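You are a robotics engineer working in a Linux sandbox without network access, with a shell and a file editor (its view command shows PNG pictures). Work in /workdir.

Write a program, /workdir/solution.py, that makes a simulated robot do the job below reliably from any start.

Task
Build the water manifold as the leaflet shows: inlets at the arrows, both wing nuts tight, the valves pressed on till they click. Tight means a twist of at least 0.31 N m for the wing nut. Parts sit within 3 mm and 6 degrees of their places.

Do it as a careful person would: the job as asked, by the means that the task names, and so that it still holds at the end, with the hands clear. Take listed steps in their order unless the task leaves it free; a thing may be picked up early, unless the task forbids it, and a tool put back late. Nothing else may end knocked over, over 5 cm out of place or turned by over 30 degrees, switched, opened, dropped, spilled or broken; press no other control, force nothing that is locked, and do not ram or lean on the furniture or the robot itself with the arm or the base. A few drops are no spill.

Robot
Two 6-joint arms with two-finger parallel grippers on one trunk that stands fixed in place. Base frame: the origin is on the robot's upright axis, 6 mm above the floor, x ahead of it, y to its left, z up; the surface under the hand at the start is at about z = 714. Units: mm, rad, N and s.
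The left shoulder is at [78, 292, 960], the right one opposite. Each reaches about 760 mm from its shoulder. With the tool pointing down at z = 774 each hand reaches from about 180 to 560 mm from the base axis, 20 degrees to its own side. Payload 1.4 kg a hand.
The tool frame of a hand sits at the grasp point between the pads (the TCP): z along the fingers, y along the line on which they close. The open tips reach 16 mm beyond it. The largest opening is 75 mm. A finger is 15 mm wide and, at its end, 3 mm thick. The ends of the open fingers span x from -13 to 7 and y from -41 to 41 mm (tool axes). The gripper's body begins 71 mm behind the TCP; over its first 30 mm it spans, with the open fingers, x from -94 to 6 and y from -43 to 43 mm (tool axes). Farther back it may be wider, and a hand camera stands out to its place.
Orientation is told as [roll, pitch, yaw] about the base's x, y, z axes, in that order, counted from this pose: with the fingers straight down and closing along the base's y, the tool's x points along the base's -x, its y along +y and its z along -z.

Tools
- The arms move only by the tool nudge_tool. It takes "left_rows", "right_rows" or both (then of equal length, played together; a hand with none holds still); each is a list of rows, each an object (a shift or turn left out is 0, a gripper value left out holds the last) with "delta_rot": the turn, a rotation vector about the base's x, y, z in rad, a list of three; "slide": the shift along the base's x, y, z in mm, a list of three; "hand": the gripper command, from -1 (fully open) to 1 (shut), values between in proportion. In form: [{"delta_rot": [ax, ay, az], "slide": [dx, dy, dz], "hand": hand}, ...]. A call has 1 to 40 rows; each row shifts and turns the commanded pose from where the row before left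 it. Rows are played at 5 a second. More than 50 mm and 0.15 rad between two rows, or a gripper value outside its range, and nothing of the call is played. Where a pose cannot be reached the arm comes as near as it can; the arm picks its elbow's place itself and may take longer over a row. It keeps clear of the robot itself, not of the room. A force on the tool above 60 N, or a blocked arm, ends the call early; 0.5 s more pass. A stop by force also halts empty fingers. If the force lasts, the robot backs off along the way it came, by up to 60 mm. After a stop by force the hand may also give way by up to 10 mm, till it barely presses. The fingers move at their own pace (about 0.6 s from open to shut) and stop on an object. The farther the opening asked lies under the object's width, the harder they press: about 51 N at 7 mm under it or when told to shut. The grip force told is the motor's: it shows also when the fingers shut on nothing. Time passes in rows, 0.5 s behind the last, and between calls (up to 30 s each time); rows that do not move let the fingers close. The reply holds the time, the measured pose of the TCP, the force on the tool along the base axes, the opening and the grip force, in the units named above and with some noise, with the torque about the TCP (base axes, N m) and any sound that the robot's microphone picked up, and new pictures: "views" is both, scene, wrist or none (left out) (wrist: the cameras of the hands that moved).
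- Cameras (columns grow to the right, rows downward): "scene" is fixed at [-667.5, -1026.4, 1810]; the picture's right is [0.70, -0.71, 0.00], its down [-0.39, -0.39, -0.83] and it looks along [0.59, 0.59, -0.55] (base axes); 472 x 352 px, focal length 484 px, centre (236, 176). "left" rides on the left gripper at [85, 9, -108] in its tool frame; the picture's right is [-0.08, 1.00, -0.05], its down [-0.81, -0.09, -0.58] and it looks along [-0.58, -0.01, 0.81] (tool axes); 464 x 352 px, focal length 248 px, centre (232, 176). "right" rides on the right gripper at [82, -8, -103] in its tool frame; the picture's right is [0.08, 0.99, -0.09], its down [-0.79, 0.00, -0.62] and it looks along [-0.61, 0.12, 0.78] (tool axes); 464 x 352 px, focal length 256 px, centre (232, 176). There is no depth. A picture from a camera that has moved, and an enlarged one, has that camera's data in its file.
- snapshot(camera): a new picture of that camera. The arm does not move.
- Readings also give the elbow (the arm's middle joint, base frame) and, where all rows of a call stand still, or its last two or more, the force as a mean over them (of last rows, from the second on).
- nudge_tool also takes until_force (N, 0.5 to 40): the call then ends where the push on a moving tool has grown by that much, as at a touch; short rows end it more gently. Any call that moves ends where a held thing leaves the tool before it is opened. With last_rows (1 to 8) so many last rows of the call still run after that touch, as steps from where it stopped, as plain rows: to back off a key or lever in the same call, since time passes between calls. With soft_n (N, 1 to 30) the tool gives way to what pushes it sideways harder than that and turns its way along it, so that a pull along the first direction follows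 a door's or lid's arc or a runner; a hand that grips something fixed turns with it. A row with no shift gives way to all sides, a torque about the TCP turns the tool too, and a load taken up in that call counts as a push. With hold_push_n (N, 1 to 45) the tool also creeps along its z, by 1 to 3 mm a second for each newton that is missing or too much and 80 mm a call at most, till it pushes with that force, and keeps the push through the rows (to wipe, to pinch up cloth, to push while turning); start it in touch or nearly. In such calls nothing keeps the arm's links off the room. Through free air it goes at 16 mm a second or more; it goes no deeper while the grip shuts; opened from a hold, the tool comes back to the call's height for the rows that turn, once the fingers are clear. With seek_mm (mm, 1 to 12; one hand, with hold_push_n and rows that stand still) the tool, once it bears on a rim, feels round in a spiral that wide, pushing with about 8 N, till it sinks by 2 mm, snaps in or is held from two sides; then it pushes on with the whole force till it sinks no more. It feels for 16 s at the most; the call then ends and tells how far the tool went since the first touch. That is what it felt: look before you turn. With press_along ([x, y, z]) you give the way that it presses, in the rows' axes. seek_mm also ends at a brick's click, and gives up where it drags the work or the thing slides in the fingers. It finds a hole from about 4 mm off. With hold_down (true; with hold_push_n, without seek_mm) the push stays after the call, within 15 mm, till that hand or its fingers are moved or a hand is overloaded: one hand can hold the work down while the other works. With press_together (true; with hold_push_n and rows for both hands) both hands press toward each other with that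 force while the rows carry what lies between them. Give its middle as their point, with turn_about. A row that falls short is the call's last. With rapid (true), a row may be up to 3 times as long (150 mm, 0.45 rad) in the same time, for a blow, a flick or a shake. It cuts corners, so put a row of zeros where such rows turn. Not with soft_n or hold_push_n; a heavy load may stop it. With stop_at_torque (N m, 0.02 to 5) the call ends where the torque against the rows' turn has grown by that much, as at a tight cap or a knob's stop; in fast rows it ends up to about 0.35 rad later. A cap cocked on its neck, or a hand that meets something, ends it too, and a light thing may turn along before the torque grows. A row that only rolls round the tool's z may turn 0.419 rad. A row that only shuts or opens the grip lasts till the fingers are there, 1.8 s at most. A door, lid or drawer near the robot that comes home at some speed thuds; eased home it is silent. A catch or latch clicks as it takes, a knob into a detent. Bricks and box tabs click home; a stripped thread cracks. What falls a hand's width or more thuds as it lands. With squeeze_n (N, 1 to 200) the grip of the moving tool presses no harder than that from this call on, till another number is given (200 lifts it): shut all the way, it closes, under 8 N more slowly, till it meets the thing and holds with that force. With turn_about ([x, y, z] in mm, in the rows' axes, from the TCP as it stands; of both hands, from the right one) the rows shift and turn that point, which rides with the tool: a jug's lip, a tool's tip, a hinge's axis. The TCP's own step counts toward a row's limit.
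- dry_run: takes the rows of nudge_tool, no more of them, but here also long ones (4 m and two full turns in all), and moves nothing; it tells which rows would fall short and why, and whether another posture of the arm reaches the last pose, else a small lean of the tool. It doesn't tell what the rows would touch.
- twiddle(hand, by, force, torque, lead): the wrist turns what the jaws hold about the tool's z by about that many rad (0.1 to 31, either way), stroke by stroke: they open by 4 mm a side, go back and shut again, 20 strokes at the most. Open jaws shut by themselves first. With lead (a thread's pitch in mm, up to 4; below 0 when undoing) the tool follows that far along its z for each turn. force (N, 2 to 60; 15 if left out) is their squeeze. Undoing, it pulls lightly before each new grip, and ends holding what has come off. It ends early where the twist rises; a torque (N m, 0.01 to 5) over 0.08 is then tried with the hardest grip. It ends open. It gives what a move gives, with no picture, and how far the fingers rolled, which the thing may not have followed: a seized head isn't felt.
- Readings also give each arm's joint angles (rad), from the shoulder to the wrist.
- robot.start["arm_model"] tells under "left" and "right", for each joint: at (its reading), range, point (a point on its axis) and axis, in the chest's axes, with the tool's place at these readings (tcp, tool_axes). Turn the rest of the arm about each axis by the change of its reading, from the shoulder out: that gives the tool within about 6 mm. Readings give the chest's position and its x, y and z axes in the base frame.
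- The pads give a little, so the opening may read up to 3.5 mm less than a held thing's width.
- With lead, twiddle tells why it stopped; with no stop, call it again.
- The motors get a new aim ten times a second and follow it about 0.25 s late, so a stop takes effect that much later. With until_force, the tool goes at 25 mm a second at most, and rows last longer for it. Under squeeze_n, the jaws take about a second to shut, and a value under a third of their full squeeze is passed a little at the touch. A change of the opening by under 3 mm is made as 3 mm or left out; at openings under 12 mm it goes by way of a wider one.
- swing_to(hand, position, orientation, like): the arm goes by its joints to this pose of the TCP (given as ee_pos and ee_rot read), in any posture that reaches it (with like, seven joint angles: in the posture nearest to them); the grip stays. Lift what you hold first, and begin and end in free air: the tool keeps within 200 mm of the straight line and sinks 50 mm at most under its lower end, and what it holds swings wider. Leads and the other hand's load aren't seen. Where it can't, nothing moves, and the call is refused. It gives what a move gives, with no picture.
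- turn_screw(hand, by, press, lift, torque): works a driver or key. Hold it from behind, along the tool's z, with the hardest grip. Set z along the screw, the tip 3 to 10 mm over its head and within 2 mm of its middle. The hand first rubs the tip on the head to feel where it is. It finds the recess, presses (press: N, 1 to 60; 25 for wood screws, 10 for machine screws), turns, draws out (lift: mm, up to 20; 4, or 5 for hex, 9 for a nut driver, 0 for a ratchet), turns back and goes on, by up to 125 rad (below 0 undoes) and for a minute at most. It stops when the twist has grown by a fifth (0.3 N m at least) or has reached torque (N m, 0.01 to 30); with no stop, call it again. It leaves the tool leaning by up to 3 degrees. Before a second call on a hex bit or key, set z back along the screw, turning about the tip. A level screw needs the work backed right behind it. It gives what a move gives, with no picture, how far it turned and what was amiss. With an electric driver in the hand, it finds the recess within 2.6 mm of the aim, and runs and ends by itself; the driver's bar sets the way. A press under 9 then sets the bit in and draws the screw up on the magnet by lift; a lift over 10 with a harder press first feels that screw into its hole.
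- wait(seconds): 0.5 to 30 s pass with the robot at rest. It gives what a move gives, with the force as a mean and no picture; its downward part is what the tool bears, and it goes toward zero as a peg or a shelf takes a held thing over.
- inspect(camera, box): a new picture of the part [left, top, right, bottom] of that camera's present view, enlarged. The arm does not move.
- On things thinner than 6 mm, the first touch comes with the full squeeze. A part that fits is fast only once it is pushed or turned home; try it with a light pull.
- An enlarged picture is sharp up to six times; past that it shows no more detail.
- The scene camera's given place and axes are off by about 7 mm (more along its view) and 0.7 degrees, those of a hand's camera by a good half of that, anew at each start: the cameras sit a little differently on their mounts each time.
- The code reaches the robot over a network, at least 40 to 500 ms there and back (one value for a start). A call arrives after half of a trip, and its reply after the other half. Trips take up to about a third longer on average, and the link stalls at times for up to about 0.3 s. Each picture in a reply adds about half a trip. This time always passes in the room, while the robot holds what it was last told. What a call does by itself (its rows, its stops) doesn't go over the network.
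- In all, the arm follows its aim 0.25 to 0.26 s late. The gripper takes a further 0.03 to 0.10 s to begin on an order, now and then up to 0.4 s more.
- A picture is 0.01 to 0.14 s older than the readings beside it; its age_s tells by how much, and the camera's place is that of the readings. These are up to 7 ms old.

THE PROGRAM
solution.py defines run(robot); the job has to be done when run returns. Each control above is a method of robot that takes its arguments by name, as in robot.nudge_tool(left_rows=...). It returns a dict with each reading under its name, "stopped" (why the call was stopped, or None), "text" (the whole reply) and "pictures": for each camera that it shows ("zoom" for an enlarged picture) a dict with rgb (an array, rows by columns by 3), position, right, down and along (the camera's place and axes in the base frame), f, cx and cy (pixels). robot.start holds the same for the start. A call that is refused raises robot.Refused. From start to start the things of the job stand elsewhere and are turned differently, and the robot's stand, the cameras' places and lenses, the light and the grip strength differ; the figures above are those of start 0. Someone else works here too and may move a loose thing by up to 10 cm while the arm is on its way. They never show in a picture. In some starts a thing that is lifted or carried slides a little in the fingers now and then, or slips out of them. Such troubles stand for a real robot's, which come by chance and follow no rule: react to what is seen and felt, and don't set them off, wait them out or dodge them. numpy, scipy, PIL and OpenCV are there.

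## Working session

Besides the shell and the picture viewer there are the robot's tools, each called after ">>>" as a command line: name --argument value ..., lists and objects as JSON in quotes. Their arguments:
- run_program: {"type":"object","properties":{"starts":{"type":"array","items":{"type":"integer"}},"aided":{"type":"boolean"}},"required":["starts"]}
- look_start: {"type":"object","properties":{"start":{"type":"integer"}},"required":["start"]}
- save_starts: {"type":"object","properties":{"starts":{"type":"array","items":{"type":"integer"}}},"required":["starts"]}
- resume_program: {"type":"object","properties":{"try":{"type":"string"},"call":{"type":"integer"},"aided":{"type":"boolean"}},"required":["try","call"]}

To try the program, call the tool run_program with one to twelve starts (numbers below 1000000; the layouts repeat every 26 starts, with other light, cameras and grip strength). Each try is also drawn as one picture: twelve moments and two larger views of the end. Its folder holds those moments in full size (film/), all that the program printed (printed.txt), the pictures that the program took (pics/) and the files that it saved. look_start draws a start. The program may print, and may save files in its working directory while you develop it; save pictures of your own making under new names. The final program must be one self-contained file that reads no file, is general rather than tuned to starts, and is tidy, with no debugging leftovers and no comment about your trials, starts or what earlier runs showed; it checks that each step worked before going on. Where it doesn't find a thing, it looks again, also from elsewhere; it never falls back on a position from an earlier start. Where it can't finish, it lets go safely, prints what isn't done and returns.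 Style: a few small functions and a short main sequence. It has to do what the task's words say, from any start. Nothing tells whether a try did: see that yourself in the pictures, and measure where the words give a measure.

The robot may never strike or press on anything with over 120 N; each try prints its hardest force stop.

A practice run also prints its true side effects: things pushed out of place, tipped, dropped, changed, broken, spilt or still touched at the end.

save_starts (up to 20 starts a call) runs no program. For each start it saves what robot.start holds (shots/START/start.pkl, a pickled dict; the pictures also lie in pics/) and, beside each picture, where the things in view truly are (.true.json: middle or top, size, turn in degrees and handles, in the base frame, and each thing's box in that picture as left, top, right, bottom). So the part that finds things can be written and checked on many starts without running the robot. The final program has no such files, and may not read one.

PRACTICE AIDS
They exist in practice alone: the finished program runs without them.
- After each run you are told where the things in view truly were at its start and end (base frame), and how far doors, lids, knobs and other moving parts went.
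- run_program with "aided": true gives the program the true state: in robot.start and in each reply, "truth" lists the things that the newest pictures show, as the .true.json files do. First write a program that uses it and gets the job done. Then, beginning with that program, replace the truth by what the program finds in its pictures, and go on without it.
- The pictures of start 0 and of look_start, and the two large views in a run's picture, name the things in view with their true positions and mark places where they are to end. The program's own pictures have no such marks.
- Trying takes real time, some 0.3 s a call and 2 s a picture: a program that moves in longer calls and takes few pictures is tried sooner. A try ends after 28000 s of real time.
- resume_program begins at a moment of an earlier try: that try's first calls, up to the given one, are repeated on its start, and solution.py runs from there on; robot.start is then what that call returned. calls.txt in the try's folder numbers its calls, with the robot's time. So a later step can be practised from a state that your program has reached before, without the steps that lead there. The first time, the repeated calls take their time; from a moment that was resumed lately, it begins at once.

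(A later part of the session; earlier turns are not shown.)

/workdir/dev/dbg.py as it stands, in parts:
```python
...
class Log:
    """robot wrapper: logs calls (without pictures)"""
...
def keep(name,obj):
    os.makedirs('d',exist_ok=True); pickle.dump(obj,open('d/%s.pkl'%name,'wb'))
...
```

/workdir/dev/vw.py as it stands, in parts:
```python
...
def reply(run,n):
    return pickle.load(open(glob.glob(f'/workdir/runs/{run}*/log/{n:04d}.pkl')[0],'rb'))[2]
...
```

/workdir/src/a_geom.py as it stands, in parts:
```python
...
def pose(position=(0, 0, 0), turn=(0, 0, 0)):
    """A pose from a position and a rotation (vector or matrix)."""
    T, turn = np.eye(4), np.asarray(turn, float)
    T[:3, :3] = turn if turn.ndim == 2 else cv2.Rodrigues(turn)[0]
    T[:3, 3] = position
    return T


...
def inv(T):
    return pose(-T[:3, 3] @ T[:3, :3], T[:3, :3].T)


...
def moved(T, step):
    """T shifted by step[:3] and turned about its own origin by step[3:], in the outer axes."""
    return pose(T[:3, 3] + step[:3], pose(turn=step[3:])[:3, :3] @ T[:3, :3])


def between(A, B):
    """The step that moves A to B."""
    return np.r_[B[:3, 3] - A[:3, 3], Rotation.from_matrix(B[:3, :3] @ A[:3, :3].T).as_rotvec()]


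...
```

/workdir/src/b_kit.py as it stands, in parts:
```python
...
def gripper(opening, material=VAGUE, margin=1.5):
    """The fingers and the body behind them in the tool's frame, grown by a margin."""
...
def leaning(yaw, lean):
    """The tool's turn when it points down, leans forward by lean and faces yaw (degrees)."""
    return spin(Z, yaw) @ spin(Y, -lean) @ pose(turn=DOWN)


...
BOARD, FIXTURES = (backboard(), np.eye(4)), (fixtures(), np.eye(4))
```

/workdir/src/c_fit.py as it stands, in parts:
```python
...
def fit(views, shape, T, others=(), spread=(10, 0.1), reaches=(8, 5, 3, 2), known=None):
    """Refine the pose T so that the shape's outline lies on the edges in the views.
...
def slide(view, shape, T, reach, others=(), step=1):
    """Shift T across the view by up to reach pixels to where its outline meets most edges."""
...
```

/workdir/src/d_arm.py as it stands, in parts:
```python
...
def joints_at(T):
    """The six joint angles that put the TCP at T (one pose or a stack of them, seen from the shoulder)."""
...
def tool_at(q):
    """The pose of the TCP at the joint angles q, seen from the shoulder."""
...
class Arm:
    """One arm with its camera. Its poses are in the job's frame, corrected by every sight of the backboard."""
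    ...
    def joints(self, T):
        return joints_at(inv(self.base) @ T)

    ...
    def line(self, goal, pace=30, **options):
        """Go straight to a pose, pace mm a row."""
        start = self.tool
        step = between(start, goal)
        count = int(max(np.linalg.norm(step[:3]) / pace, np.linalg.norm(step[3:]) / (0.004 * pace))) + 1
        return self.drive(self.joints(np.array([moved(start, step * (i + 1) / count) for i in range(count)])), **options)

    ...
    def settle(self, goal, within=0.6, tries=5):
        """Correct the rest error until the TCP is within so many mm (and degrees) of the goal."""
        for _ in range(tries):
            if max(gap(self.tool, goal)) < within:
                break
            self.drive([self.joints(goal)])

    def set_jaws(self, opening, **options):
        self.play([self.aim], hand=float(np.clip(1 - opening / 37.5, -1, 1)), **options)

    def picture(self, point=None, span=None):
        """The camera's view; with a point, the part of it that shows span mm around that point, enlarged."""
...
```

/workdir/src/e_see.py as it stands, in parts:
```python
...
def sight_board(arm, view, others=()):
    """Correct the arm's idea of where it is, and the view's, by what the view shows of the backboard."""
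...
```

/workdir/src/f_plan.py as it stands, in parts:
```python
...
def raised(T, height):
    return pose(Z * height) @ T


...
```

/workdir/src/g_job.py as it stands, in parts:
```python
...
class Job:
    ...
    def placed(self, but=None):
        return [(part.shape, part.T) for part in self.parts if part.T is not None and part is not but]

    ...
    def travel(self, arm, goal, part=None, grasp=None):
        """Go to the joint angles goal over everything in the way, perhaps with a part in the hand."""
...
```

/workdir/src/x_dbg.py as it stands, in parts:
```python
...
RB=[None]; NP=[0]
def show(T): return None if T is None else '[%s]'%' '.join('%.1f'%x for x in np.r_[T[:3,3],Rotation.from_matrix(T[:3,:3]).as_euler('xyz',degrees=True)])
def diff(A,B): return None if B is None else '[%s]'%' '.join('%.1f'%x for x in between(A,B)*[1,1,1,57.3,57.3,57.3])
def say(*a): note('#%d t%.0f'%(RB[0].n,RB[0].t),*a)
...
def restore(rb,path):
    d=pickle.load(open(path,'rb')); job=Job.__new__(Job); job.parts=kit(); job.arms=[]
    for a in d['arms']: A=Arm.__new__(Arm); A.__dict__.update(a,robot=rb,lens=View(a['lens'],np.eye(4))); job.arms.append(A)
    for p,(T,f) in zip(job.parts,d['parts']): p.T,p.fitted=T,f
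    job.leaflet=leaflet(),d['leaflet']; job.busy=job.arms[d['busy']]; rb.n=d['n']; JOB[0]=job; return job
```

```bash
cd /workdir && cat src/g_job.py src/x_dbg.py src/x_t1.py dev/dbg.py dev/eng.py mo.py mk.sh
```

```text
# ---------------------------------------------------------------- keeping track of the parts

LOOKOUTS = ((-60, 290), (80, 300), (0, 200), (200, 330), (0, 460), (-150, 150), (0, 0))


class Trouble(Exception):
    """The job can't be carried on."""


class Job:
    """The arms, and where everything is known to be."""

    def __init__(self, robot):
        self.arms, self.parts, self.leaflet = [Arm(robot, side) for side in SIDES], kit(), None
        self.busy = None

    def placed(self, but=None):
        return [(part.shape, part.T) for part in self.parts if part.T is not None and part is not but]

    def relief(self, but=None):
        return Relief([BOARD, self.leaflet, *self.placed(but)])

    def use(self, arm):
        """Get the other arm out of this one's way."""
        if self.busy not in (None, arm):
            self.travel(self.busy, parked(self.busy))
        self.busy = arm

    def travel(self, arm, goal, part=None, grasp=None):
        """Go to the joint angles goal over everything in the way, perhaps with a part in the hand."""
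        self.use(arm)
        points, relief = hand_points(round(arm.opening)), self.relief(part)
        if part is not None:
            points = np.vstack([points, carry(inv(grasp), part.shape.points[::7])])
        for lift in np.arange(0, 0.75, 0.05):
            path = arm.arc(goal, lift)
            clearance = relief.clearance(np.array([arm.base @ tool_at(q) for q in (arm.q, *path)]), points, 20)
            if clearance.min() > min(25, clearance[0] - 1, clearance[-1] - 1):
                break
        return arm.drive(path)


def find_leaflet(job, arm):
    """Where the leaflet stands behind the backboard."""
    arm.drive(arm.arc(lookout(arm, (170, 0, 0), 480, 0, 35)))
    view, sheet = arm.picture(), leaflet()
    sight_board(arm, view)
    hand = [(gripper(arm.opening, margin=2), arm.tool)]
    fits = [fit([view], sheet, pose((x, y, -10)), hand, (15, 0.03), (12, 8, 4, 2))[:2]
            for x in (150, 180) for y in range(-200, 201, 25)]
    job.leaflet = sheet, max(fits, key=lambda f: merit(view, sheet, *f, hand))[0]


def visible(view, part, T, others):
    """The share of the part, at the pose T, that the view shows."""
    points, eye = carry(T, part.shape.points[::7]), view.camera[:3, 3]
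    depth, _ = first_hit(others, eye, unit(points - eye))
    return np.mean(view.shows(view.project(points)) & (depth > np.linalg.norm(points - eye, axis=1) - 2))


def refit(view, part, T, others):
    """The pose near T at which the view shows the part, or None."""
    middle, scale = carry(T, part.middle), 7 / np.sqrt(part.size)
    coarse, fine = view.shrunk(1.5 * scale, middle), view.shrunk(3 * scale, middle)
    fits = []
    for start in (T, slide(coarse, part.shape, T, 14, others, 2)[0]):
        rough = fit([coarse], part.shape, start, others, (3, 0.1), (5, 3, 2))[0]
        fits.append(fit([fine], part.shape, rough, others, (3, 0.1), (4, 3, 2))[:2])
    T, share = max(fits, key=lambda f: f[1])
    return T if share > 0.6 else None


def examine(job, arm, part, T):
    """Take a close look at a part that should be at T. Returns its pose, or None if it isn't there."""
    view = arm.picture(carry(T, part.middle), 1.6 * part.size)
    return refit(view, part, T, [(gripper(arm.opening), arm.tool), BOARD, *job.placed(part)])


def grounded(part, T):
    """The pose T, moved onto the table or the job board if it is nearly there."""
    points = carry(T, part.shape.points)
    height = (points[:, 2] - floor_at(points)).min()
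    return raised(T, -height) if abs(height) < 4 else T


def take_stock(job, arm):
    """Forget the loose parts that are no longer where the camera should see them, and look for all that are missing."""
    view = arm.picture()
    sight_board(arm, view, job.placed())
    hand = gripper(arm.opening, margin=2), arm.tool
    for part in job.parts:
        if part.T is not None and not part.fitted:
            others = [hand, BOARD, *job.placed(part)]
            if visible(view, part, part.T, others) > 0.8 and refit(view, part, part.T, others) is None:
                part.T = None
    for name in ("red bar", "blue bar", "red valve", "blue valve", "strap", "wing nut"):
        tried = []
        while missing := [part for part in job.parts if part.name == name and part.T is None]:
            part, others = missing[0], [hand, BOARD, job.leaflet, *job.placed()]
            fresh = [s for s in spots(view, part.colour, others) if all(np.linalg.norm(s - t) > 5 for t in tried)]
            if not fresh or len(tried) > 4:
                break
            tried.append(fresh[0])
            close = arm.picture(on_level(view, fresh[0], 10), 60 + 1.3 * part.size)
            T, share = search(close, part, view.rays(fresh[0]), others)
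            if share > 0.7 and visible(close, part, T, others) > 0.7:
                part.T = grounded(part, T)


def survey(job):
    """Look over the table until every part is accounted for."""
    for x, y in LOOKOUTS:
        for arm in sorted(job.arms, key=lambda arm: arm is not job.busy):
            if all(part.T is not None for part in job.parts):
                return
            job.travel(arm, lookout(arm, (x, y * SIDES[arm.side], 0), 360))
            take_stock(job, arm)


# ---------------------------------------------------------------- taking and putting down

def roomy_opening(relief, part, grasp, width):
    """How far the jaws can well open round the part where it lies."""
    for opening in (width + 3 * PLAY, width + 2 * PLAY):
        points = hand_points(opening)
        if relief.clearance((part.T @ grasp)[None], points, 4)[0] > -0.5 and part.shape.clearance(inv(grasp), points).min() > 2:
            return opening
    return width + PLAY


def approach(job, plan):
    """Bring a hand over the part and see it from there. Returns the arm, grasp, width and seen pose, or None."""
    part, seen = plan.part, None
    for _ in range(4):
        choice = plan.grasp()
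        if choice is None:
            return None
        arm, grasp, width = choice
        above = raised(part.T @ grasp, HOVER)
        if seen is not None and max(gap(arm.tool, above)) < 8:
            return arm, grasp, width, seen
        job.travel(arm, arm.joints(above))
        seen = examine(job, arm, part, part.T)
        part.T = None if seen is None else grounded(part, seen)
        if seen is None:
            return None


def take(job, plan):
    """Pick the part up. Returns the arm, the grasp and its width, or None if that failed."""
    part, found = plan.part, approach(job, plan)
    if found is None:
        return None
    arm, grasp, width, seen = found
    arm.set_jaws(roomy_opening(plan.relief, part, grasp, width))
    for height, within in ((22, 1.2), (0, 0.7)):
        arm.line(raised(seen @ grasp, height), 6)
        arm.settle(raised(seen @ grasp, height), within, 2)
    grasp = inv(seen) @ arm.tool
    arm.set_jaws(0)
    held = abs(arm.opening - width + 1) < 4
    if not held:
        arm.set_jaws(width + PLAY)
    arm.line(raised(arm.tool, HOVER), 10)
    part.T = None
    return (arm, grasp, width) if held else None


def aim(job, arm, part, grasp):
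    """See how the part sits in the hand and where the hand is. Returns the true grasp, or None if the part is gone."""
    sight_board(arm, arm.picture(), [(part.shape, arm.tool @ inv(grasp)), *job.placed(part)])
    seen = examine(job, arm, part, arm.tool @ inv(grasp))
    return None if seen is None else inv(seen) @ arm.tool


def let_go(job, arm, part, grasp, width):
    """Open the jaws, rise, and see where the part has stayed."""
    part.T = arm.tool @ inv(grasp)
    arm.set_jaws(roomy_opening(job.relief(part), part, grasp, width))
    arm.line(raised(arm.tool, HOVER), 8)
    arm.set_jaws(75)
    sight_board(arm, arm.picture(), job.placed())
    seen = examine(job, arm, part, part.T)
    part.T = None if seen is None else grounded(part, seen)


# ---- development hooks
import sys; sys.path.insert(0,'/workdir/dev')
from dbg import *
RB=[None]; NP=[0]
def show(T): return None if T is None else '[%s]'%' '.join('%.1f'%x for x in np.r_[T[:3,3],Rotation.from_matrix(T[:3,:3]).as_euler('xyz',degrees=True)])
def diff(A,B): return None if B is None else '[%s]'%' '.join('%.1f'%x for x in between(A,B)*[1,1,1,57.3,57.3,57.3])
def say(*a): note('#%d t%.0f'%(RB[0].n,RB[0].t),*a)
def overlay(view,items,others,name):
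    im=((view.rgb/255.)**.7*255).astype(np.uint8)
    for sh,T in items:
        idx,px,nm,ch=outline(view,sh,T,others)
        if not len(idx): continue
        off,tr=nearest_edges(view,px,nm,ch,3)
        for p,o,t in zip(px,off,tr): cv2.circle(im,tuple(np.round(p*16).astype(int)),10,(0,255,0) if abs(o)<1.5 and t>0.2 else (255,0,255),-1,cv2.LINE_AA,4)
    NP[0]+=1; cv2.putText(im,'%d %s'%(RB[0].n,name),(3,12),0,0.45,(255,255,0),1); os.makedirs('o',exist_ok=True); cv2.imwrite('o/%04d_%04d.jpg'%(RB[0].n,NP[0]),im[...,::-1])
def hook(name,after):
    f=globals()[name]
    def g(*a,**k):
        r=f(*a,**k); after(r,*a,**k); return r
    globals()[name]=g
def vkeep(view,part,T,others,**k): keep('v%04d'%RB[0].n,dict(rgb=view.rgb,f=view.f,cx=view.centre[0]+.5,cy=view.centre[1]+.5,camera=view.camera,part=part.name,T=T,tool=others[0][1],opening=JOB[0].busy.opening,placed=[(p.name,p.T) for p in JOB[0].parts if p.T is not None and p is not part],**k))
def _search(r,view,part,ray,others):
    say('search',part.name,show(r[0]),'%.2f vis %.2f'%(r[1],visible(view,part,r[0],others))); overlay(view,[(part.shape,r[0])],others,'search %s %.2f'%(part.name,r[1])); vkeep(view,part,r[0],others,ray=ray)
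def _refit(r,view,part,T,others):
    R=T if r is None else r; q=fit([view.shrunk(21/np.sqrt(part.size),carry(R,part.middle))],part.shape,R,others,(3,.1),(2,))[1]
    if view.f>300 or r is None or 'bar' in part.name: say('refit',part.name,show(r),'d',diff(T,r),'%.2f'%q); overlay(view,[(part.shape,R)],others,'refit %s %.2f'%(part.name,q)); vkeep(view,part,T,others)
hook('search',_search); hook('refit',_refit)
hook('sight_board',lambda r,arm,view,others=():(r or say('sight failed'),overlay(view,[BOARD],[(gripper(arm.opening),arm.tool),*others],'board %s'%r)))
_learn=Arm.learn
def learn(self,seen,inf): say('sight',self.side,diff(np.eye(4),seen)); _learn(self,seen,inf)
Arm.learn=learn
JOB=[None]
def checkpoint(job,name):
    arms=[{k:v for k,v in a.__dict__.items() if k not in('robot','lens')}|dict(lens=dict(rgb=a.lens.rgb,f=a.lens.f,cx=a.lens.centre[0]+.5,cy=a.lens.centre[1]+.5)) for a in job.arms]
    keep('cp_'+name,dict(arms=arms,parts=[(p.T,p.fitted) for p in job.parts],leaflet=job.leaflet[1],busy=job.arms.index(job.busy),n=RB[0].n)); say('CHECKPOINT',name)
def restore(rb,path):
    d=pickle.load(open(path,'rb')); job=Job.__new__(Job); job.parts=kit(); job.arms=[]
    for a in d['arms']: A=Arm.__new__(Arm); A.__dict__.update(a,robot=rb,lens=View(a['lens'],np.eye(4))); job.arms.append(A)
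    for p,(T,f) in zip(job.parts,d['parts']): p.T,p.fitted=T,f
    job.leaflet=leaflet(),d['leaflet']; job.busy=job.arms[d['busy']]; rb.n=d['n']; JOB[0]=job; return job

def goals_for(job,p):
    if 'bar' in p.name: G=[(pose((BAR_X[p.colour],0,BAR_SEAT))@spin(Z,90),0)]
    elif p.name=='strap': G=[(pose((0,y,STRAP_SEAT))@spin(Z,a),0) for y in both(BRACKET_Y) for a in(0,180)]
    elif 'nut' in p.name: G=[(pose((0,y,STUD_TOP))@spin(Z,a),0) for y in both(BRACKET_Y) for a in range(0,360,15)]
    else: G=[(pose((BAR_X[p.colour],y,VALVE_SEAT))@spin(Z,180),0) for y in both(STUB_Y)]
    return [g for g in G if all(np.linalg.norm(g[0][:2,3]-o.T[:2,3])>10 for o in job.parts if o.fitted and o.name==p.name)]
def fetch(job,p,G=None):
    for k in range(6):
        survey(job); plan=Plan(job.arms,p,job.relief(p),G or goals_for(job,p),150); h=take(job,plan); say('take',p.name,h and (h[0].side,show(h[1]),h[2],h[0].opening,h[0].force),plan.cost)
        if h is None: continue
        arm,grasp,width=h; g=aim(job,arm,p,grasp); grasp=grasp if g is None else g
        D,goal=plan.destination(arm,grasp,width); say('dest',show(D),goal)
        job.travel(arm,arm.joints(raised(D@grasp,HOVER)),p,grasp); g=aim(job,arm,p,grasp); grasp=grasp if g is None else g
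        if goal: return arm,grasp,width,D
        arm.line(raised(D@grasp,8),8); arm.line(raised(D@grasp,-1.5),3,learn=False); say('down',diff(D@grasp,arm.tool),arm.force); let_go(job,arm,p,grasp,width)
def over(job,arm,p,grasp,D,h):
    arm.line(raised(D@grasp,h),6); g=aim(job,arm,p,grasp); grasp=grasp if g is None else g
    arm.settle(raised(D@grasp,h),.6); say('over',diff(raised(D@grasp,h),arm.tool),arm.force); return grasp
def run(robot):
    RB[0]=rb=Log(robot); JOB[0]=job=Job(rb)
    for a in job.arms: a.drive(a.arc(parked(a)))
    for a in job.arms:
        find_board(a)
        if a.side=='left': find_leaflet(job,a); a.drive(a.arc(parked(a))); say('leaflet',show(job.leaflet[1]))
    job.busy=a; survey(job); checkpoint(job,'survey')
    for p in job.parts[:4]:
        arm,grasp,width,D=fetch(job,p); grasp=over(job,arm,p,grasp,D,29 if 'bar' in p.name else 25); checkpoint(job,'over%d'%job.parts.index(p))
        for h in(15,5,-2):
            arm.line(raised(D@grasp,h),2,learn=False); say('down',h,diff(D@grasp,arm.tool),arm.force)
        let_go(job,arm,p,grasp,width); p.fitted=True; say('placed',diff(D,p.T)); checkpoint(job,'part%d'%job.parts.index(p))
import pickle,os,time
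import numpy as np
np.set_printoptions(precision=2,suppress=True,linewidth=200)
class Log:
    """robot wrapper: logs calls (without pictures)"""
    def __init__(s,robot):
        s.r=robot; s.start=robot.start; s.Refused=robot.Refused; s.n=0; s.f=open('calls.log','a'); s.t=0
    def __getattr__(s,name):
        def f(**kw):
            out=getattr(s.r,name)(**kw); s.n+=1; s.t=out.get('t',s.t)
            k={a:(len(b) if a.endswith('rows') else b) for a,b in kw.items()}
            s.f.write('#%d %s %s\n%s\n'%(s.n,name,k,out['text'] if name not in('snapshot','inspect') else '')); s.f.flush()
            return out
        return f
def note(*a):
    with open('notes.txt','a') as f: print(*a,file=f)
def keep(name,obj):
    os.makedirs('d',exist_ok=True); pickle.dump(obj,open('d/%s.pkl'%name,'wb'))
def vdict(arm,v): return dict(rgb=v.rgb,f=v.f,cx=v.centre[0]+.5,cy=v.centre[1]+.5,camera=v.camera,tool=arm.tool,opening=arm.opening,side=arm.side)
import sys,glob,pickle,os,time
from PIL import Image
src=''.join(open(f).read() for f in sorted(glob.glob('/workdir/src/[a-w]_*.py')))
open('/tmp/core_%d.py'%os.getuid(),'w').write(src)
exec(compile(src,'/tmp/core_%d.py'%os.getuid(),'exec'))
np.set_printoptions(precision=2,suppress=True,linewidth=190)
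def vload(path):
    d=pickle.load(open(path,'rb')); v=View(d,d['camera']); v.d=d; v.name=path.split('/')[-3]+' '+path.split('/')[-1][:-4]; return v
def draw(view,items=(),s=1,others=(),gamma=0.7,r=3):
    im=cv2.resize(((view.rgb/255.)**gamma*255).astype(np.uint8),None,fx=s,fy=s,interpolation=cv2.INTER_CUBIC)
    for k,(sh,T) in enumerate(items):
        idx,px,nm,ch=outline(view,sh,T,[o for j,o in enumerate(items) if j!=k]+list(others))
        if not len(idx): continue
        off,tr=nearest_edges(view,px,nm,ch,r)
        for p,o,t in zip(px,off,tr):
            c=(0,255,0) if abs(o)<1.2 and t>0.2 else (255,0,255)
            cv2.circle(im,tuple(np.round(((p+0.5)*s-0.5)*16).astype(int)),10,c,-1,cv2.LINE_AA,4)
    cv2.putText(im,getattr(view,'name',''),(3,12),0,0.45,(255,255,0),1)
    return im
def save(ims,cols=3,out='/workdir/pics/m.png'):
    ims=list(ims); h=max(i.shape[0] for i in ims); w=max(i.shape[1] for i in ims)
    rows=(len(ims)+cols-1)//cols; M=np.zeros((rows*h,min(cols,len(ims))*w,3),np.uint8)
    for k,i in enumerate(ims): M[k//cols*h:k//cols*h+i.shape[0],k%cols*w:k%cols*w+i.shape[1]]=i
    Image.fromarray(M).save(out)
import sys,glob,cv2,numpy as np
# mo.py run n1 n2 ... | a-b  -> pics/m.png
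run=glob.glob('/workdir/runs/%s*'%sys.argv[1])[0]; fs=sorted(glob.glob(run+'/o/*.jpg')); ns=[]
for a in sys.argv[2:]: ns+=list(range(int(a.split('-')[0]),int(a.split('-')[-1])+1))
ims=[cv2.imread(f) for f in fs if int(f.split('/')[-1][:4]) in ns][:20]; cols=3 if len(ims)<=9 else 4
if cols==4: ims=[cv2.resize(i,(348,264),interpolation=cv2.INTER_AREA) for i in ims]
h,w=ims[0].shape[:2]; M=np.zeros((-(-len(ims)//cols)*h,min(cols,len(ims))*w,3),np.uint8)
for k,i in enumerate(ims): M[k//cols*h:,k%cols*w:][:h,:w]=cv2.resize(i,(w,h))
cv2.imwrite('/workdir/pics/m.png',M)
#!/bin/bash
# usage: mk.sh extra parts...  -> solution.py
cd /workdir/src; cat [a-w]_*.py "$@" > /workdir/solution.py; python3 -m py_compile /workdir/solution.py
```

```bash
cd /workdir && ls runs | tail -5; ls runs/018_start0 runs/018_start0/d | head -80; cat runs/018_start0/notes.txt | tail -60
```

```text
016_start0
016_start13
016_start22
017_start0
018_start0
runs/018_start0:
calls.log
calls.txt
d
film
film.png
notes.txt
o
pics
printed.txt
solution.py

runs/018_start0/d:
cp_over0.pkl
cp_over1.pkl
cp_part0.pkl
cp_part1.pkl
cp_survey.pkl
v0032.pkl
v0033.pkl
v0034.pkl
v0035.pkl
v0036.pkl
v0037.pkl
v0038.pkl
v0039.pkl
v0040.pkl
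v0041.pkl
v0042.pkl
v0043.pkl
v0044.pkl
v0045.pkl
v0046.pkl
v0047.pkl
v0048.pkl
v0052.pkl
v0053.pkl
v0054.pkl
v0055.pkl
v0056.pkl
v0062.pkl
v0063.pkl
v0064.pkl
v0065.pkl
v0066.pkl
v0067.pkl
v0070.pkl
v0072.pkl
v0083.pkl
v0086.pkl
v0089.pkl
v0102.pkl
v0104.pkl
v0106.pkl
v0117.pkl
v0120.pkl
v0123.pkl
v0131.pkl
#46 t80 search wing nut [154.4 -311.5 -4.4 88.8 22.7 2.0] 0.46 vis 0.97
#47 t80 search wing nut [-158.9 -243.9 -8.4 84.4 -18.3 -113.5] 0.11 vis 0.93
#48 t80 search wing nut [116.4 -206.1 19.3 164.3 1.5 -107.0] 0.32 vis 0.92
#51 t114 sight left [-2.8 -1.0 0.6 -0.0 0.2 0.0]
#52 t114 search red bar [-7.8 205.2 2.3 -0.5 0.5 -0.2] 0.82 vis 1.00
#53 t114 search red valve [-27.3 386.9 -3.9 89.1 19.2 -97.8] 0.88 vis 1.00
#54 t114 search red valve [44.0 295.0 13.2 89.9 13.7 133.8] 0.87 vis 1.00
#55 t114 search strap [27.8 254.8 6.7 -1.5 -1.1 -2.4] 1.00 vis 1.00
#56 t114 search wing nut [-101.7 292.9 4.3 89.8 -1.0 -116.8] 0.93 vis 0.94
#58 t125 sight left [1.1 0.1 0.1 0.2 0.1 0.2]
#61 t133 sight right [0.9 -0.5 -0.1 0.1 0.0 -0.1]
#62 t133 search blue bar [-8.9 -207.0 3.3 -0.6 0.5 0.3] 0.85 vis 0.64
#63 t133 search blue bar [141.5 -354.6 -1.1 -87.7 1.8 -79.6] 0.21 vis 0.84
#64 t133 search blue bar [142.0 -282.0 -3.0 -91.8 -1.1 171.0] 0.23 vis 0.62
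#65 t133 search blue bar [99.0 -213.8 4.7 -100.9 -9.6 -4.7] 0.44 vis 0.33
#66 t133 search blue valve [-41.7 -208.0 15.8 71.7 17.4 83.8] 0.35 vis 0.89
#67 t133 search blue valve [174.0 -296.9 -3.0 -88.0 20.6 170.0] 0.82 vis 1.00
#69 t150 sight right [0.4 -1.2 0.8 -0.2 -0.0 -0.3]
#70 t150 search blue bar [-7.8 -205.4 1.9 -0.2 -0.0 0.2] 0.75 vis 0.92
#70 t150 CHECKPOINT survey
#72 t155 refit blue bar [-6.9 -205.4 0.6 -0.0 -0.6 0.2] d [0.9 -0.0 0.5 0.2 -0.5 -0.0] 0.84
#81 t167 take blue bar ('right', '[-3.9 0.8 20.8 -180.0 -5.2 -179.9]', np.int64(30), 29.7, array([-0.6,  0.9, -6.7])) 0.16726183928593297
#82 t167 sight right [-2.1 0.9 0.9 0.3 0.2 0.3]
#83 t167 refit blue bar [-9.3 -205.6 31.2 0.1 0.4 -0.0] d [-2.0 1.0 0.2 0.4 0.3 -0.1] 0.95
#83 t167 dest [-42.0 0.0 22.8 0.0 0.0 90.0] True
#85 t172 sight right [-0.3 -0.2 -0.6 -0.0 0.2 0.2]
#86 t172 refit blue bar [-43.8 -0.4 59.4 1.3 -0.0 90.0] d [0.3 0.2 -0.1 0.2 -0.4 -0.1] 0.97
#88 t174 sight right [-0.2 0.5 -0.6 -0.1 0.1 0.1]
#89 t174 refit blue bar [-38.4 3.8 53.0 -0.1 -0.8 90.0] d [-0.1 -0.1 0.1 -0.0 0.1 0.0] 0.96
#94 t179 over [-0.3 0.1 -0.2 -0.1 0.0 0.0] [ 0.   0.7 -6.3]
#94 t179 CHECKPOINT over0
#95 t181 down 15 [0.3 0.5 15.3 0.1 -0.1 0.0] [ 0.2 -0.1 -1.5]
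#96 t183 down 5 [0.2 0.3 4.7 0.1 -0.1 0.0] [-1.   0.6 -2.4]
#97 t185 down -2 [0.7 0.7 1.7 0.2 -0.2 0.0] [0.2 1.1 1.4]
#101 t188 sight right [0.0 0.1 -0.0 -0.1 0.2 0.0]
#102 t188 refit blue bar [-41.9 0.5 23.8 -0.4 -0.4 90.0] d [-0.6 -0.2 -0.7 0.2 -0.2 0.0] 0.87
#102 t188 placed [0.1 0.5 1.0 0.4 -0.4 0.0]
#102 t188 CHECKPOINT part0
#104 t194 refit red bar [-7.7 205.5 1.8 -0.0 -0.4 -0.0] d [0.2 0.3 0.9 0.5 -0.9 0.2] 0.74
#106 t196 refit red bar [-7.2 204.6 1.2 -0.4 -0.3 -0.2] d [0.5 -0.9 0.6 -0.3 0.1 -0.2] 0.70
#115 t207 take red bar ('right', '[-6.0 -0.4 16.7 -179.9 35.2 -180.0]', np.int64(30), 29.7, array([ 0.5,  0.8, -5.6])) 0.8667799165255932
#116 t207 sight right [0.5 -1.3 2.0 -0.1 -0.5 -0.4]
#117 t207 refit red bar [-16.9 195.9 23.5 -2.4 1.9 -0.1] d [1.5 -0.7 0.5 0.1 -0.5 -0.4] 0.73
#117 t207 dest [42.0 0.0 22.8 0.0 0.0 90.0] True
#119 t213 sight right [-0.8 1.4 -0.8 0.3 0.2 0.5]
#120 t213 refit red bar [40.5 -7.7 62.8 0.9 1.6 89.2] d [-0.1 -0.9 0.3 0.1 0.0 0.1] 0.78
#122 t215 sight right [0.6 0.4 1.6 0.4 -0.0 0.0]
#123 t215 refit red bar [42.1 0.3 51.5 -0.0 0.4 89.9] d [-0.0 -0.3 0.1 0.0 -0.1 -0.0] 0.79
#123 t215 over [0.1 0.4 -0.2 -0.4 -0.0 -0.1] [ 0.9  0.8 -2.2]
#123 t215 CHECKPOINT over1
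#124 t217 down 15 [-1.8 3.0 22.7 0.8 0.3 0.3] [-0.2 -2.4  2.2]
#125 t220 down 5 [-0.8 2.3 20.8 0.9 0.1 0.2] [-2.3 -3.8  5.7]
#126 t223 down -2 [-0.7 2.2 19.5 1.2 0.1 0.2] [-1.6 -4.4  7.5]
#130 t227 sight right [-1.3 2.7 0.1 0.2 0.3 0.4]
#131 t227 refit red bar [42.0 0.8 24.2 -0.0 0.2 90.2] d [0.8 -1.8 -18.2 -1.4 -0.2 0.0] 0.85
#131 t227 placed [0.0 0.8 1.4 -0.2 -0.0 0.2]
#131 t227 CHECKPOINT part1
#144 t246 take strap ('right', '[-9.1 -1.1 16.0 -180.0 34.8 179.9]', np.int64(16), 15.7, array([-0.8,  0.5, -3.1])) 1.7283700049505861
#145 t246 sight failed
#146 t246 dest None False
```

View /workdir/runs/018_start0/film.png

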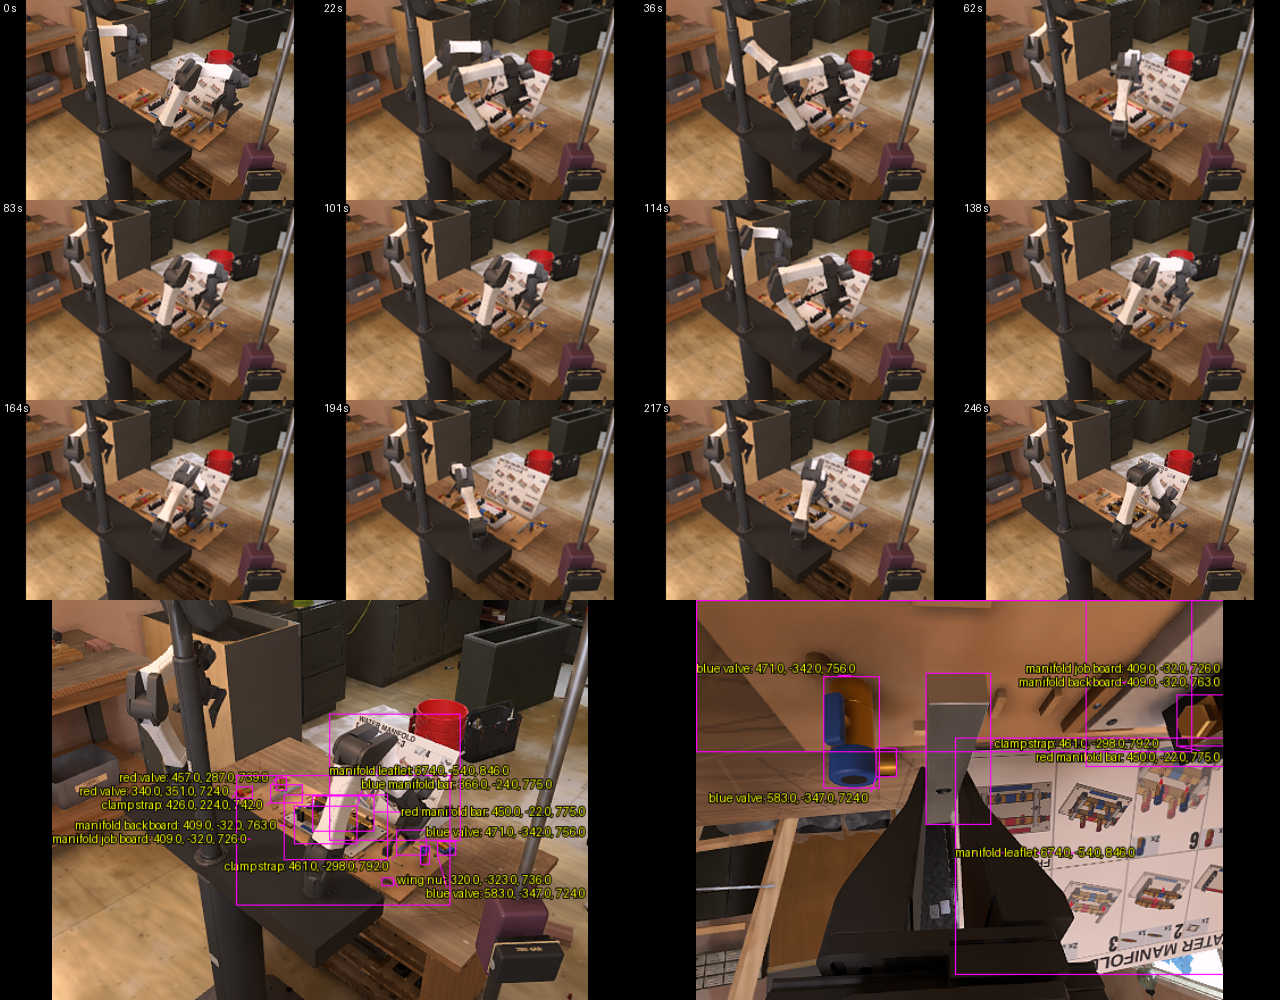

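```bash
cd /workdir && python3 mo.py 018 104-146 && ls runs/018_start0/o | tail -20; tail -30 runs/018_start0/calls.txt | cut -c1-150; grep -n -A14 '^#126 ' runs/018_start0/calls.log | cut -c1-250
```

```text
0072_0046.jpg
0082_0047.jpg
0083_0048.jpg
0085_0049.jpg
0086_0050.jpg
0088_0051.jpg
0089_0052.jpg
0101_0053.jpg
0102_0054.jpg
0104_0055.jpg
0106_0056.jpg
0116_0057.jpg
0117_0058.jpg
0119_0059.jpg
0120_0060.jpg
0122_0061.jpg
0123_0062.jpg
0130_0063.jpg
0131_0064.jpg
0145_0065.jpg
117 207.5 s inspect
118 212.8 s nudge_tool
119 212.8 s snapshot
120 213.0 s inspect
121 214.7 s nudge_tool
122 214.7 s snapshot
123 214.9 s inspect
124 217.4 s nudge_tool
125 220.1 s nudge_tool
126 223.3 s nudge_tool
127 224.3 s nudge_tool
128 226.4 s nudge_tool
129 227.4 s nudge_tool
130 227.4 s snapshot
131 227.6 s inspect
132 233.2 s nudge_tool
133 233.3 s inspect
134 234.7 s nudge_tool
135 234.7 s inspect
136 236.0 s nudge_tool
137 237.6 s nudge_tool
138 238.5 s nudge_tool
139 239.5 s nudge_tool
140 241.1 s nudge_tool
141 242.0 s nudge_tool
142 243.0 s nudge_tool
143 244.0 s nudge_tool
144 245.8 s nudge_tool
145 245.8 s snapshot
146 246.0 s inspect
1422:#126 nudge_tool {'right_rows': 13}
1423-t: 223.3
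1424-left_ee_pos: [207.5, 379.0, 1045.4]
1425-left_ee_rot: [-0.002, -0.304, 0.48]
1426-left_contact_force: [2.2, -0.3, 2.1]
1427-left_ft_torque: [-0.06, 0.03, 0.02]
1428-left_opening: 74.9
1429-left_gripper_force: 0.0
1430-left_joint angles: [-0.496, -0.463, 0.0, 1.902, 1.398, 1.564, -0.014]
1431-left_elbow: [-26.1, 254.1, 1196.0]
1432-right_ee_pos: [452.1, -32.9, 785.4]
1433-right_ee_rot: [-0.009, -0.605, 1.63]
1434-right_contact_force: [-1.6, -4.4, 7.5]
1435-right_ft_torque: [0.23, -0.04, 0.0]
1436-right_opening: 29.7
```

View /workdir/pics/m.png

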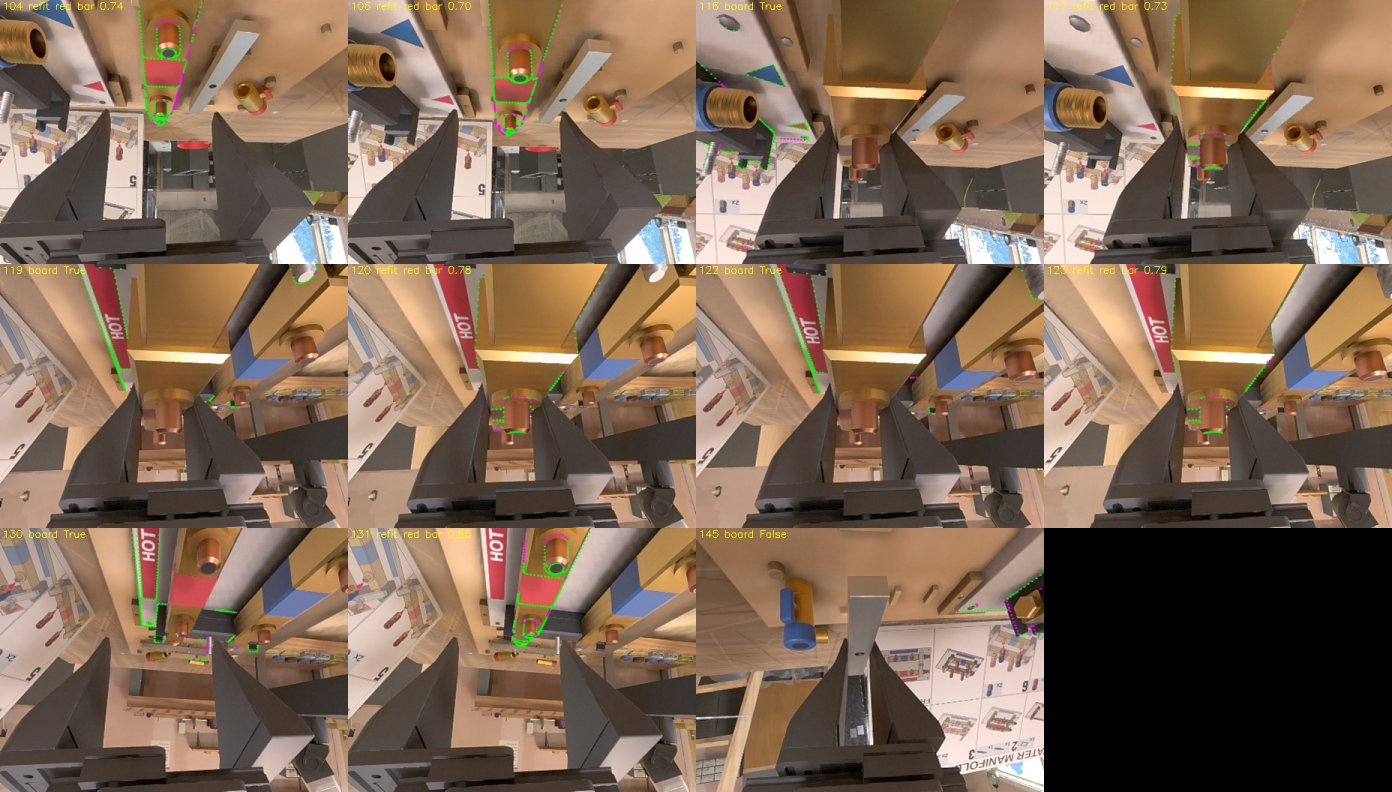

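```bash
cd /workdir && awk '/^#13[2-9] |^#14[0-6] /{p=1} p' runs/018_start0/calls.log | grep -E '^#|right_ee|right_contact|right_open|sound|reach' | paste -sd' ' | sed 's/ #/\n#/g; s/right_//g'
```

```text
#132 nudge_tool {'rows': 16} ee_pos: [460.3, -296.4, 796.6] ee_rot: [0.145, -0.566, -0.01] contact_force: [2.8, 0.2, -0.6] opening: 74.9
#133 inspect {'camera': 'right', 'box': [0.0, 0.0, 464.0, 352.0]}
#134 nudge_tool {'rows': 3} ee_pos: [451.3, -299.4, 796.1] ee_rot: [0.133, -0.604, -0.021] contact_force: [3.8, 0.1, -1.6] opening: 74.9
#135 inspect {'camera': 'right', 'box': [0.0, 0.0, 464.0, 352.0]}
#136 nudge_tool {'rows': 1} ee_pos: [452.0, -299.9, 796.9] ee_rot: [0.129, -0.606, -0.023] contact_force: [3.1, 0.4, -2.1] opening: 23.8
#137 nudge_tool {'rows': 5} ee_pos: [450.6, -296.4, 774.9] ee_rot: [0.093, -0.602, 0.016] contact_force: [-0.5, -0.8, 1.6] opening: 23.8
#138 nudge_tool {'rows': 2} ee_pos: [450.0, -299.5, 772.3] ee_rot: [0.087, -0.598, 0.012] contact_force: [0.0, 0.1, 2.3] opening: 23.8
#139 nudge_tool {'rows': 2} ee_pos: [446.7, -296.3, 771.8] ee_rot: [0.108, -0.593, 0.01] contact_force: [2.1, 0.8, -3.3] opening: 23.8
#140 nudge_tool {'rows': 5} ee_pos: [449.5, -297.2, 751.8] ee_rot: [0.092, -0.597, 0.014] contact_force: [0.5, 0.7, 2.6] opening: 23.8
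#141 nudge_tool {'rows': 2} ee_pos: [449.5, -298.3, 751.7] ee_rot: [0.096, -0.6, 0.009] contact_force: [0.2, 1.3, 2.6] opening: 23.8
#142 nudge_tool {'rows': 2} ee_pos: [447.4, -299.7, 749.9] ee_rot: [0.098, -0.59, 0.003] contact_force: [-3.2, 0.7, 1.4] opening: 23.8
#143 nudge_tool {'rows': 1} ee_pos: [447.2, -299.6, 749.9] ee_rot: [0.098, -0.59, 0.002] contact_force: [-1.8, 1.7, 1.5] opening: 15.7
#144 nudge_tool {'rows': 6} ee_pos: [453.8, -299.6, 800.7] ee_rot: [0.096, -0.612, 0.007] contact_force: [-0.8, 0.5, -3.1] opening: 15.7
#145 snapshot {'camera': 'right'}
#146 inspect {'camera': 'right', 'box': [0.0, 0.0, 464.0, 352.0]}
```

```bash
cd /workdir && cat >> src/x_dbg.py <<'EOF'
REC=[]
_play=Arm.play
def play(self,aims,hand=None,**o):
    r=_play(self,aims,hand,**o); REC.append(dict(n=RB[0].n,side=self.side,cmd=joints_at(self.aim),q=self.motors,F=self.force,M=np.array(self.reply[self.side+'_ft_torque']),ok=r,tool=self.tool,o=o)); keep('rec',REC)
    ex=[l for l in self.reply['text'].split('\n') if l and not l.startswith(('t:','left_','right_','chest'))]
    if ex: say('TEXT',' | '.join(ex)[:400])
    return r
Arm.play=play
def jac(q):
    T=tool_at(q); return np.array([between(T,tool_at(q+d)) for d in np.eye(6)*1e-5]).T*1e5
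def state(arm,tag,ref=None):
    M=np.array(arm.reply[arm.side+'_ft_torque']); say(tag,show(arm.tool) if ref is None else diff(ref,arm.tool),'F',arm.force,'M',M,'lag',(joints_at(arm.aim)-arm.motors)*1000//1,'tau',jac(arm.motors).T@np.r_[arm.force/1000,M],'o',arm.opening)
EOF
cat > src/x_t2.py <<'EOF'

def run(robot):
    RB[0]=rb=Log(robot); job=restore(rb,'/workdir/runs/018_start0/d/cp_part1.pkl'); arm=job.arms[1]
    arm.set_jaws(12)
    G=pose((-42,0,52.8))@leaning(20,-5)@pose((0,0,-16))
    job.travel(arm,arm.joints(raised(G,30))); state(arm,'above',G); sight_board(arm,arm.picture(),job.placed())
    for h in (20,30,15,3):
        arm.line(raised(G,h),4); state(arm,'h%d'%h,G)
    sight_board(arm,arm.picture(),job.placed())
    def peek():
        v=arm.picture(); o=[(gripper(arm.opening,margin=2),arm.tool),*job.placed()]; T,_=slide(v,*BOARD,30,o,2); T,s,_=fit([v],BOARD[0],T,o,(20,.05),(12,8,4,3,2)); say('   true tool',diff(G,inv(T)@arm.tool),'%.2f'%s)
    for h in (-5,-15,-30,-45):
        arm.play([moved(arm.aim,np.r_[0,0,-2.5*k,0,0,0]) for k in range(1,7)]); state(arm,'push',G); peek()
    arm.line(raised(G,3),6,learn=False); state(arm,'up',G); arm.settle(raised(G,3)); peek()
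    for f in (15,40):
        arm.play([arm.aim]*10,hold_push_n=f,press_along=[0,0,-1]); state(arm,'hold %d'%f,G); peek()
        arm.play([arm.aim]*2); state(arm,'still',G)
        arm.play([raised(arm.aim,15)]*2); state(arm,'up15',G);arm.play([raised(arm.aim,-15)]*2); state(arm,'down15',G)
EOF
./mk.sh x_dbg.py x_t2.py
```

```text
(no output)
```

>>> resume_program --try "018_start0" --call 131

```text
start 0: the program ran to its end; ended at 268 s after 33 calls; force stops 0; side effects: mf blue is still touched; picture: runs/019_start0/film.png
truly, at the start (base frame, mm): red manifold bar middle [402.0, 173.0, 752.0], turned -178.0 degrees; blue manifold bar middle [415.0, -237.0, 752.0], turned -178.0 degrees; clamp strap middle [426.0, 224.0, 742.0], turned 89.0 degrees; clamp strap middle [455.0, -297.0, 742.0], turned 93.0 degrees; wing nut middle [288.0, 261.0, 736.0], turned -115.0 degrees; wing nut middle [318.0, -321.0, 736.0], turned -37.0 degrees; red valve middle [340.0, 351.0, 724.0], turned -89.0 degrees; red valve middle [457.0, 287.0, 739.0], turned 144.0 degrees; blue valve middle [472.0, -338.0, 756.0], turned -80.0 degrees; blue valve middle [583.0, -347.0, 724.0], turned -16.0 degrees; manifold backboard middle [409.0, -32.0, 763.0], turned -88.0 degrees; manifold job board middle [409.0, -32.0, 726.0], turned -88.0 degrees; work light middle [158.0, -712.0, 882.0], turned -42.0 degrees
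truly, at the end (base frame, mm): red manifold bar middle [450.0, -22.0, 775.0], turned -88.0 degrees; blue manifold bar middle [366.0, -24.0, 775.0], turned -88.0 degrees; clamp strap middle [426.0, 224.0, 742.0], turned 89.0 degrees; clamp strap middle [455.0, -297.0, 742.0], turned 93.0 degrees; wing nut middle [287.0, 259.0, 736.0], turned -115.0 degrees; wing nut middle [320.0, -323.0, 736.0], turned -37.0 degrees; red valve middle [340.0, 351.0, 724.0], turned -89.0 degrees; red valve middle [457.0, 287.0, 739.0], turned 144.0 degrees; blue valve middle [472.0, -338.0, 756.0], turned -80.0 degrees; blue valve middle [583.0, -347.0, 724.0], turned -16.0 degrees; manifold backboard middle [409.0, -31.0, 763.0], turned -88.0 degrees; manifold job board middle [409.0, -31.0, 726.0], turned -88.0 degrees; manifold leaflet middle [674.0, -54.0, 846.0], turned -89.0 degrees
truly, parts that move: work light battery release button slides from 0 (shut) to 3 (open) mm: -0 at the start, -0 to -0 on the way, -0 at the end
```

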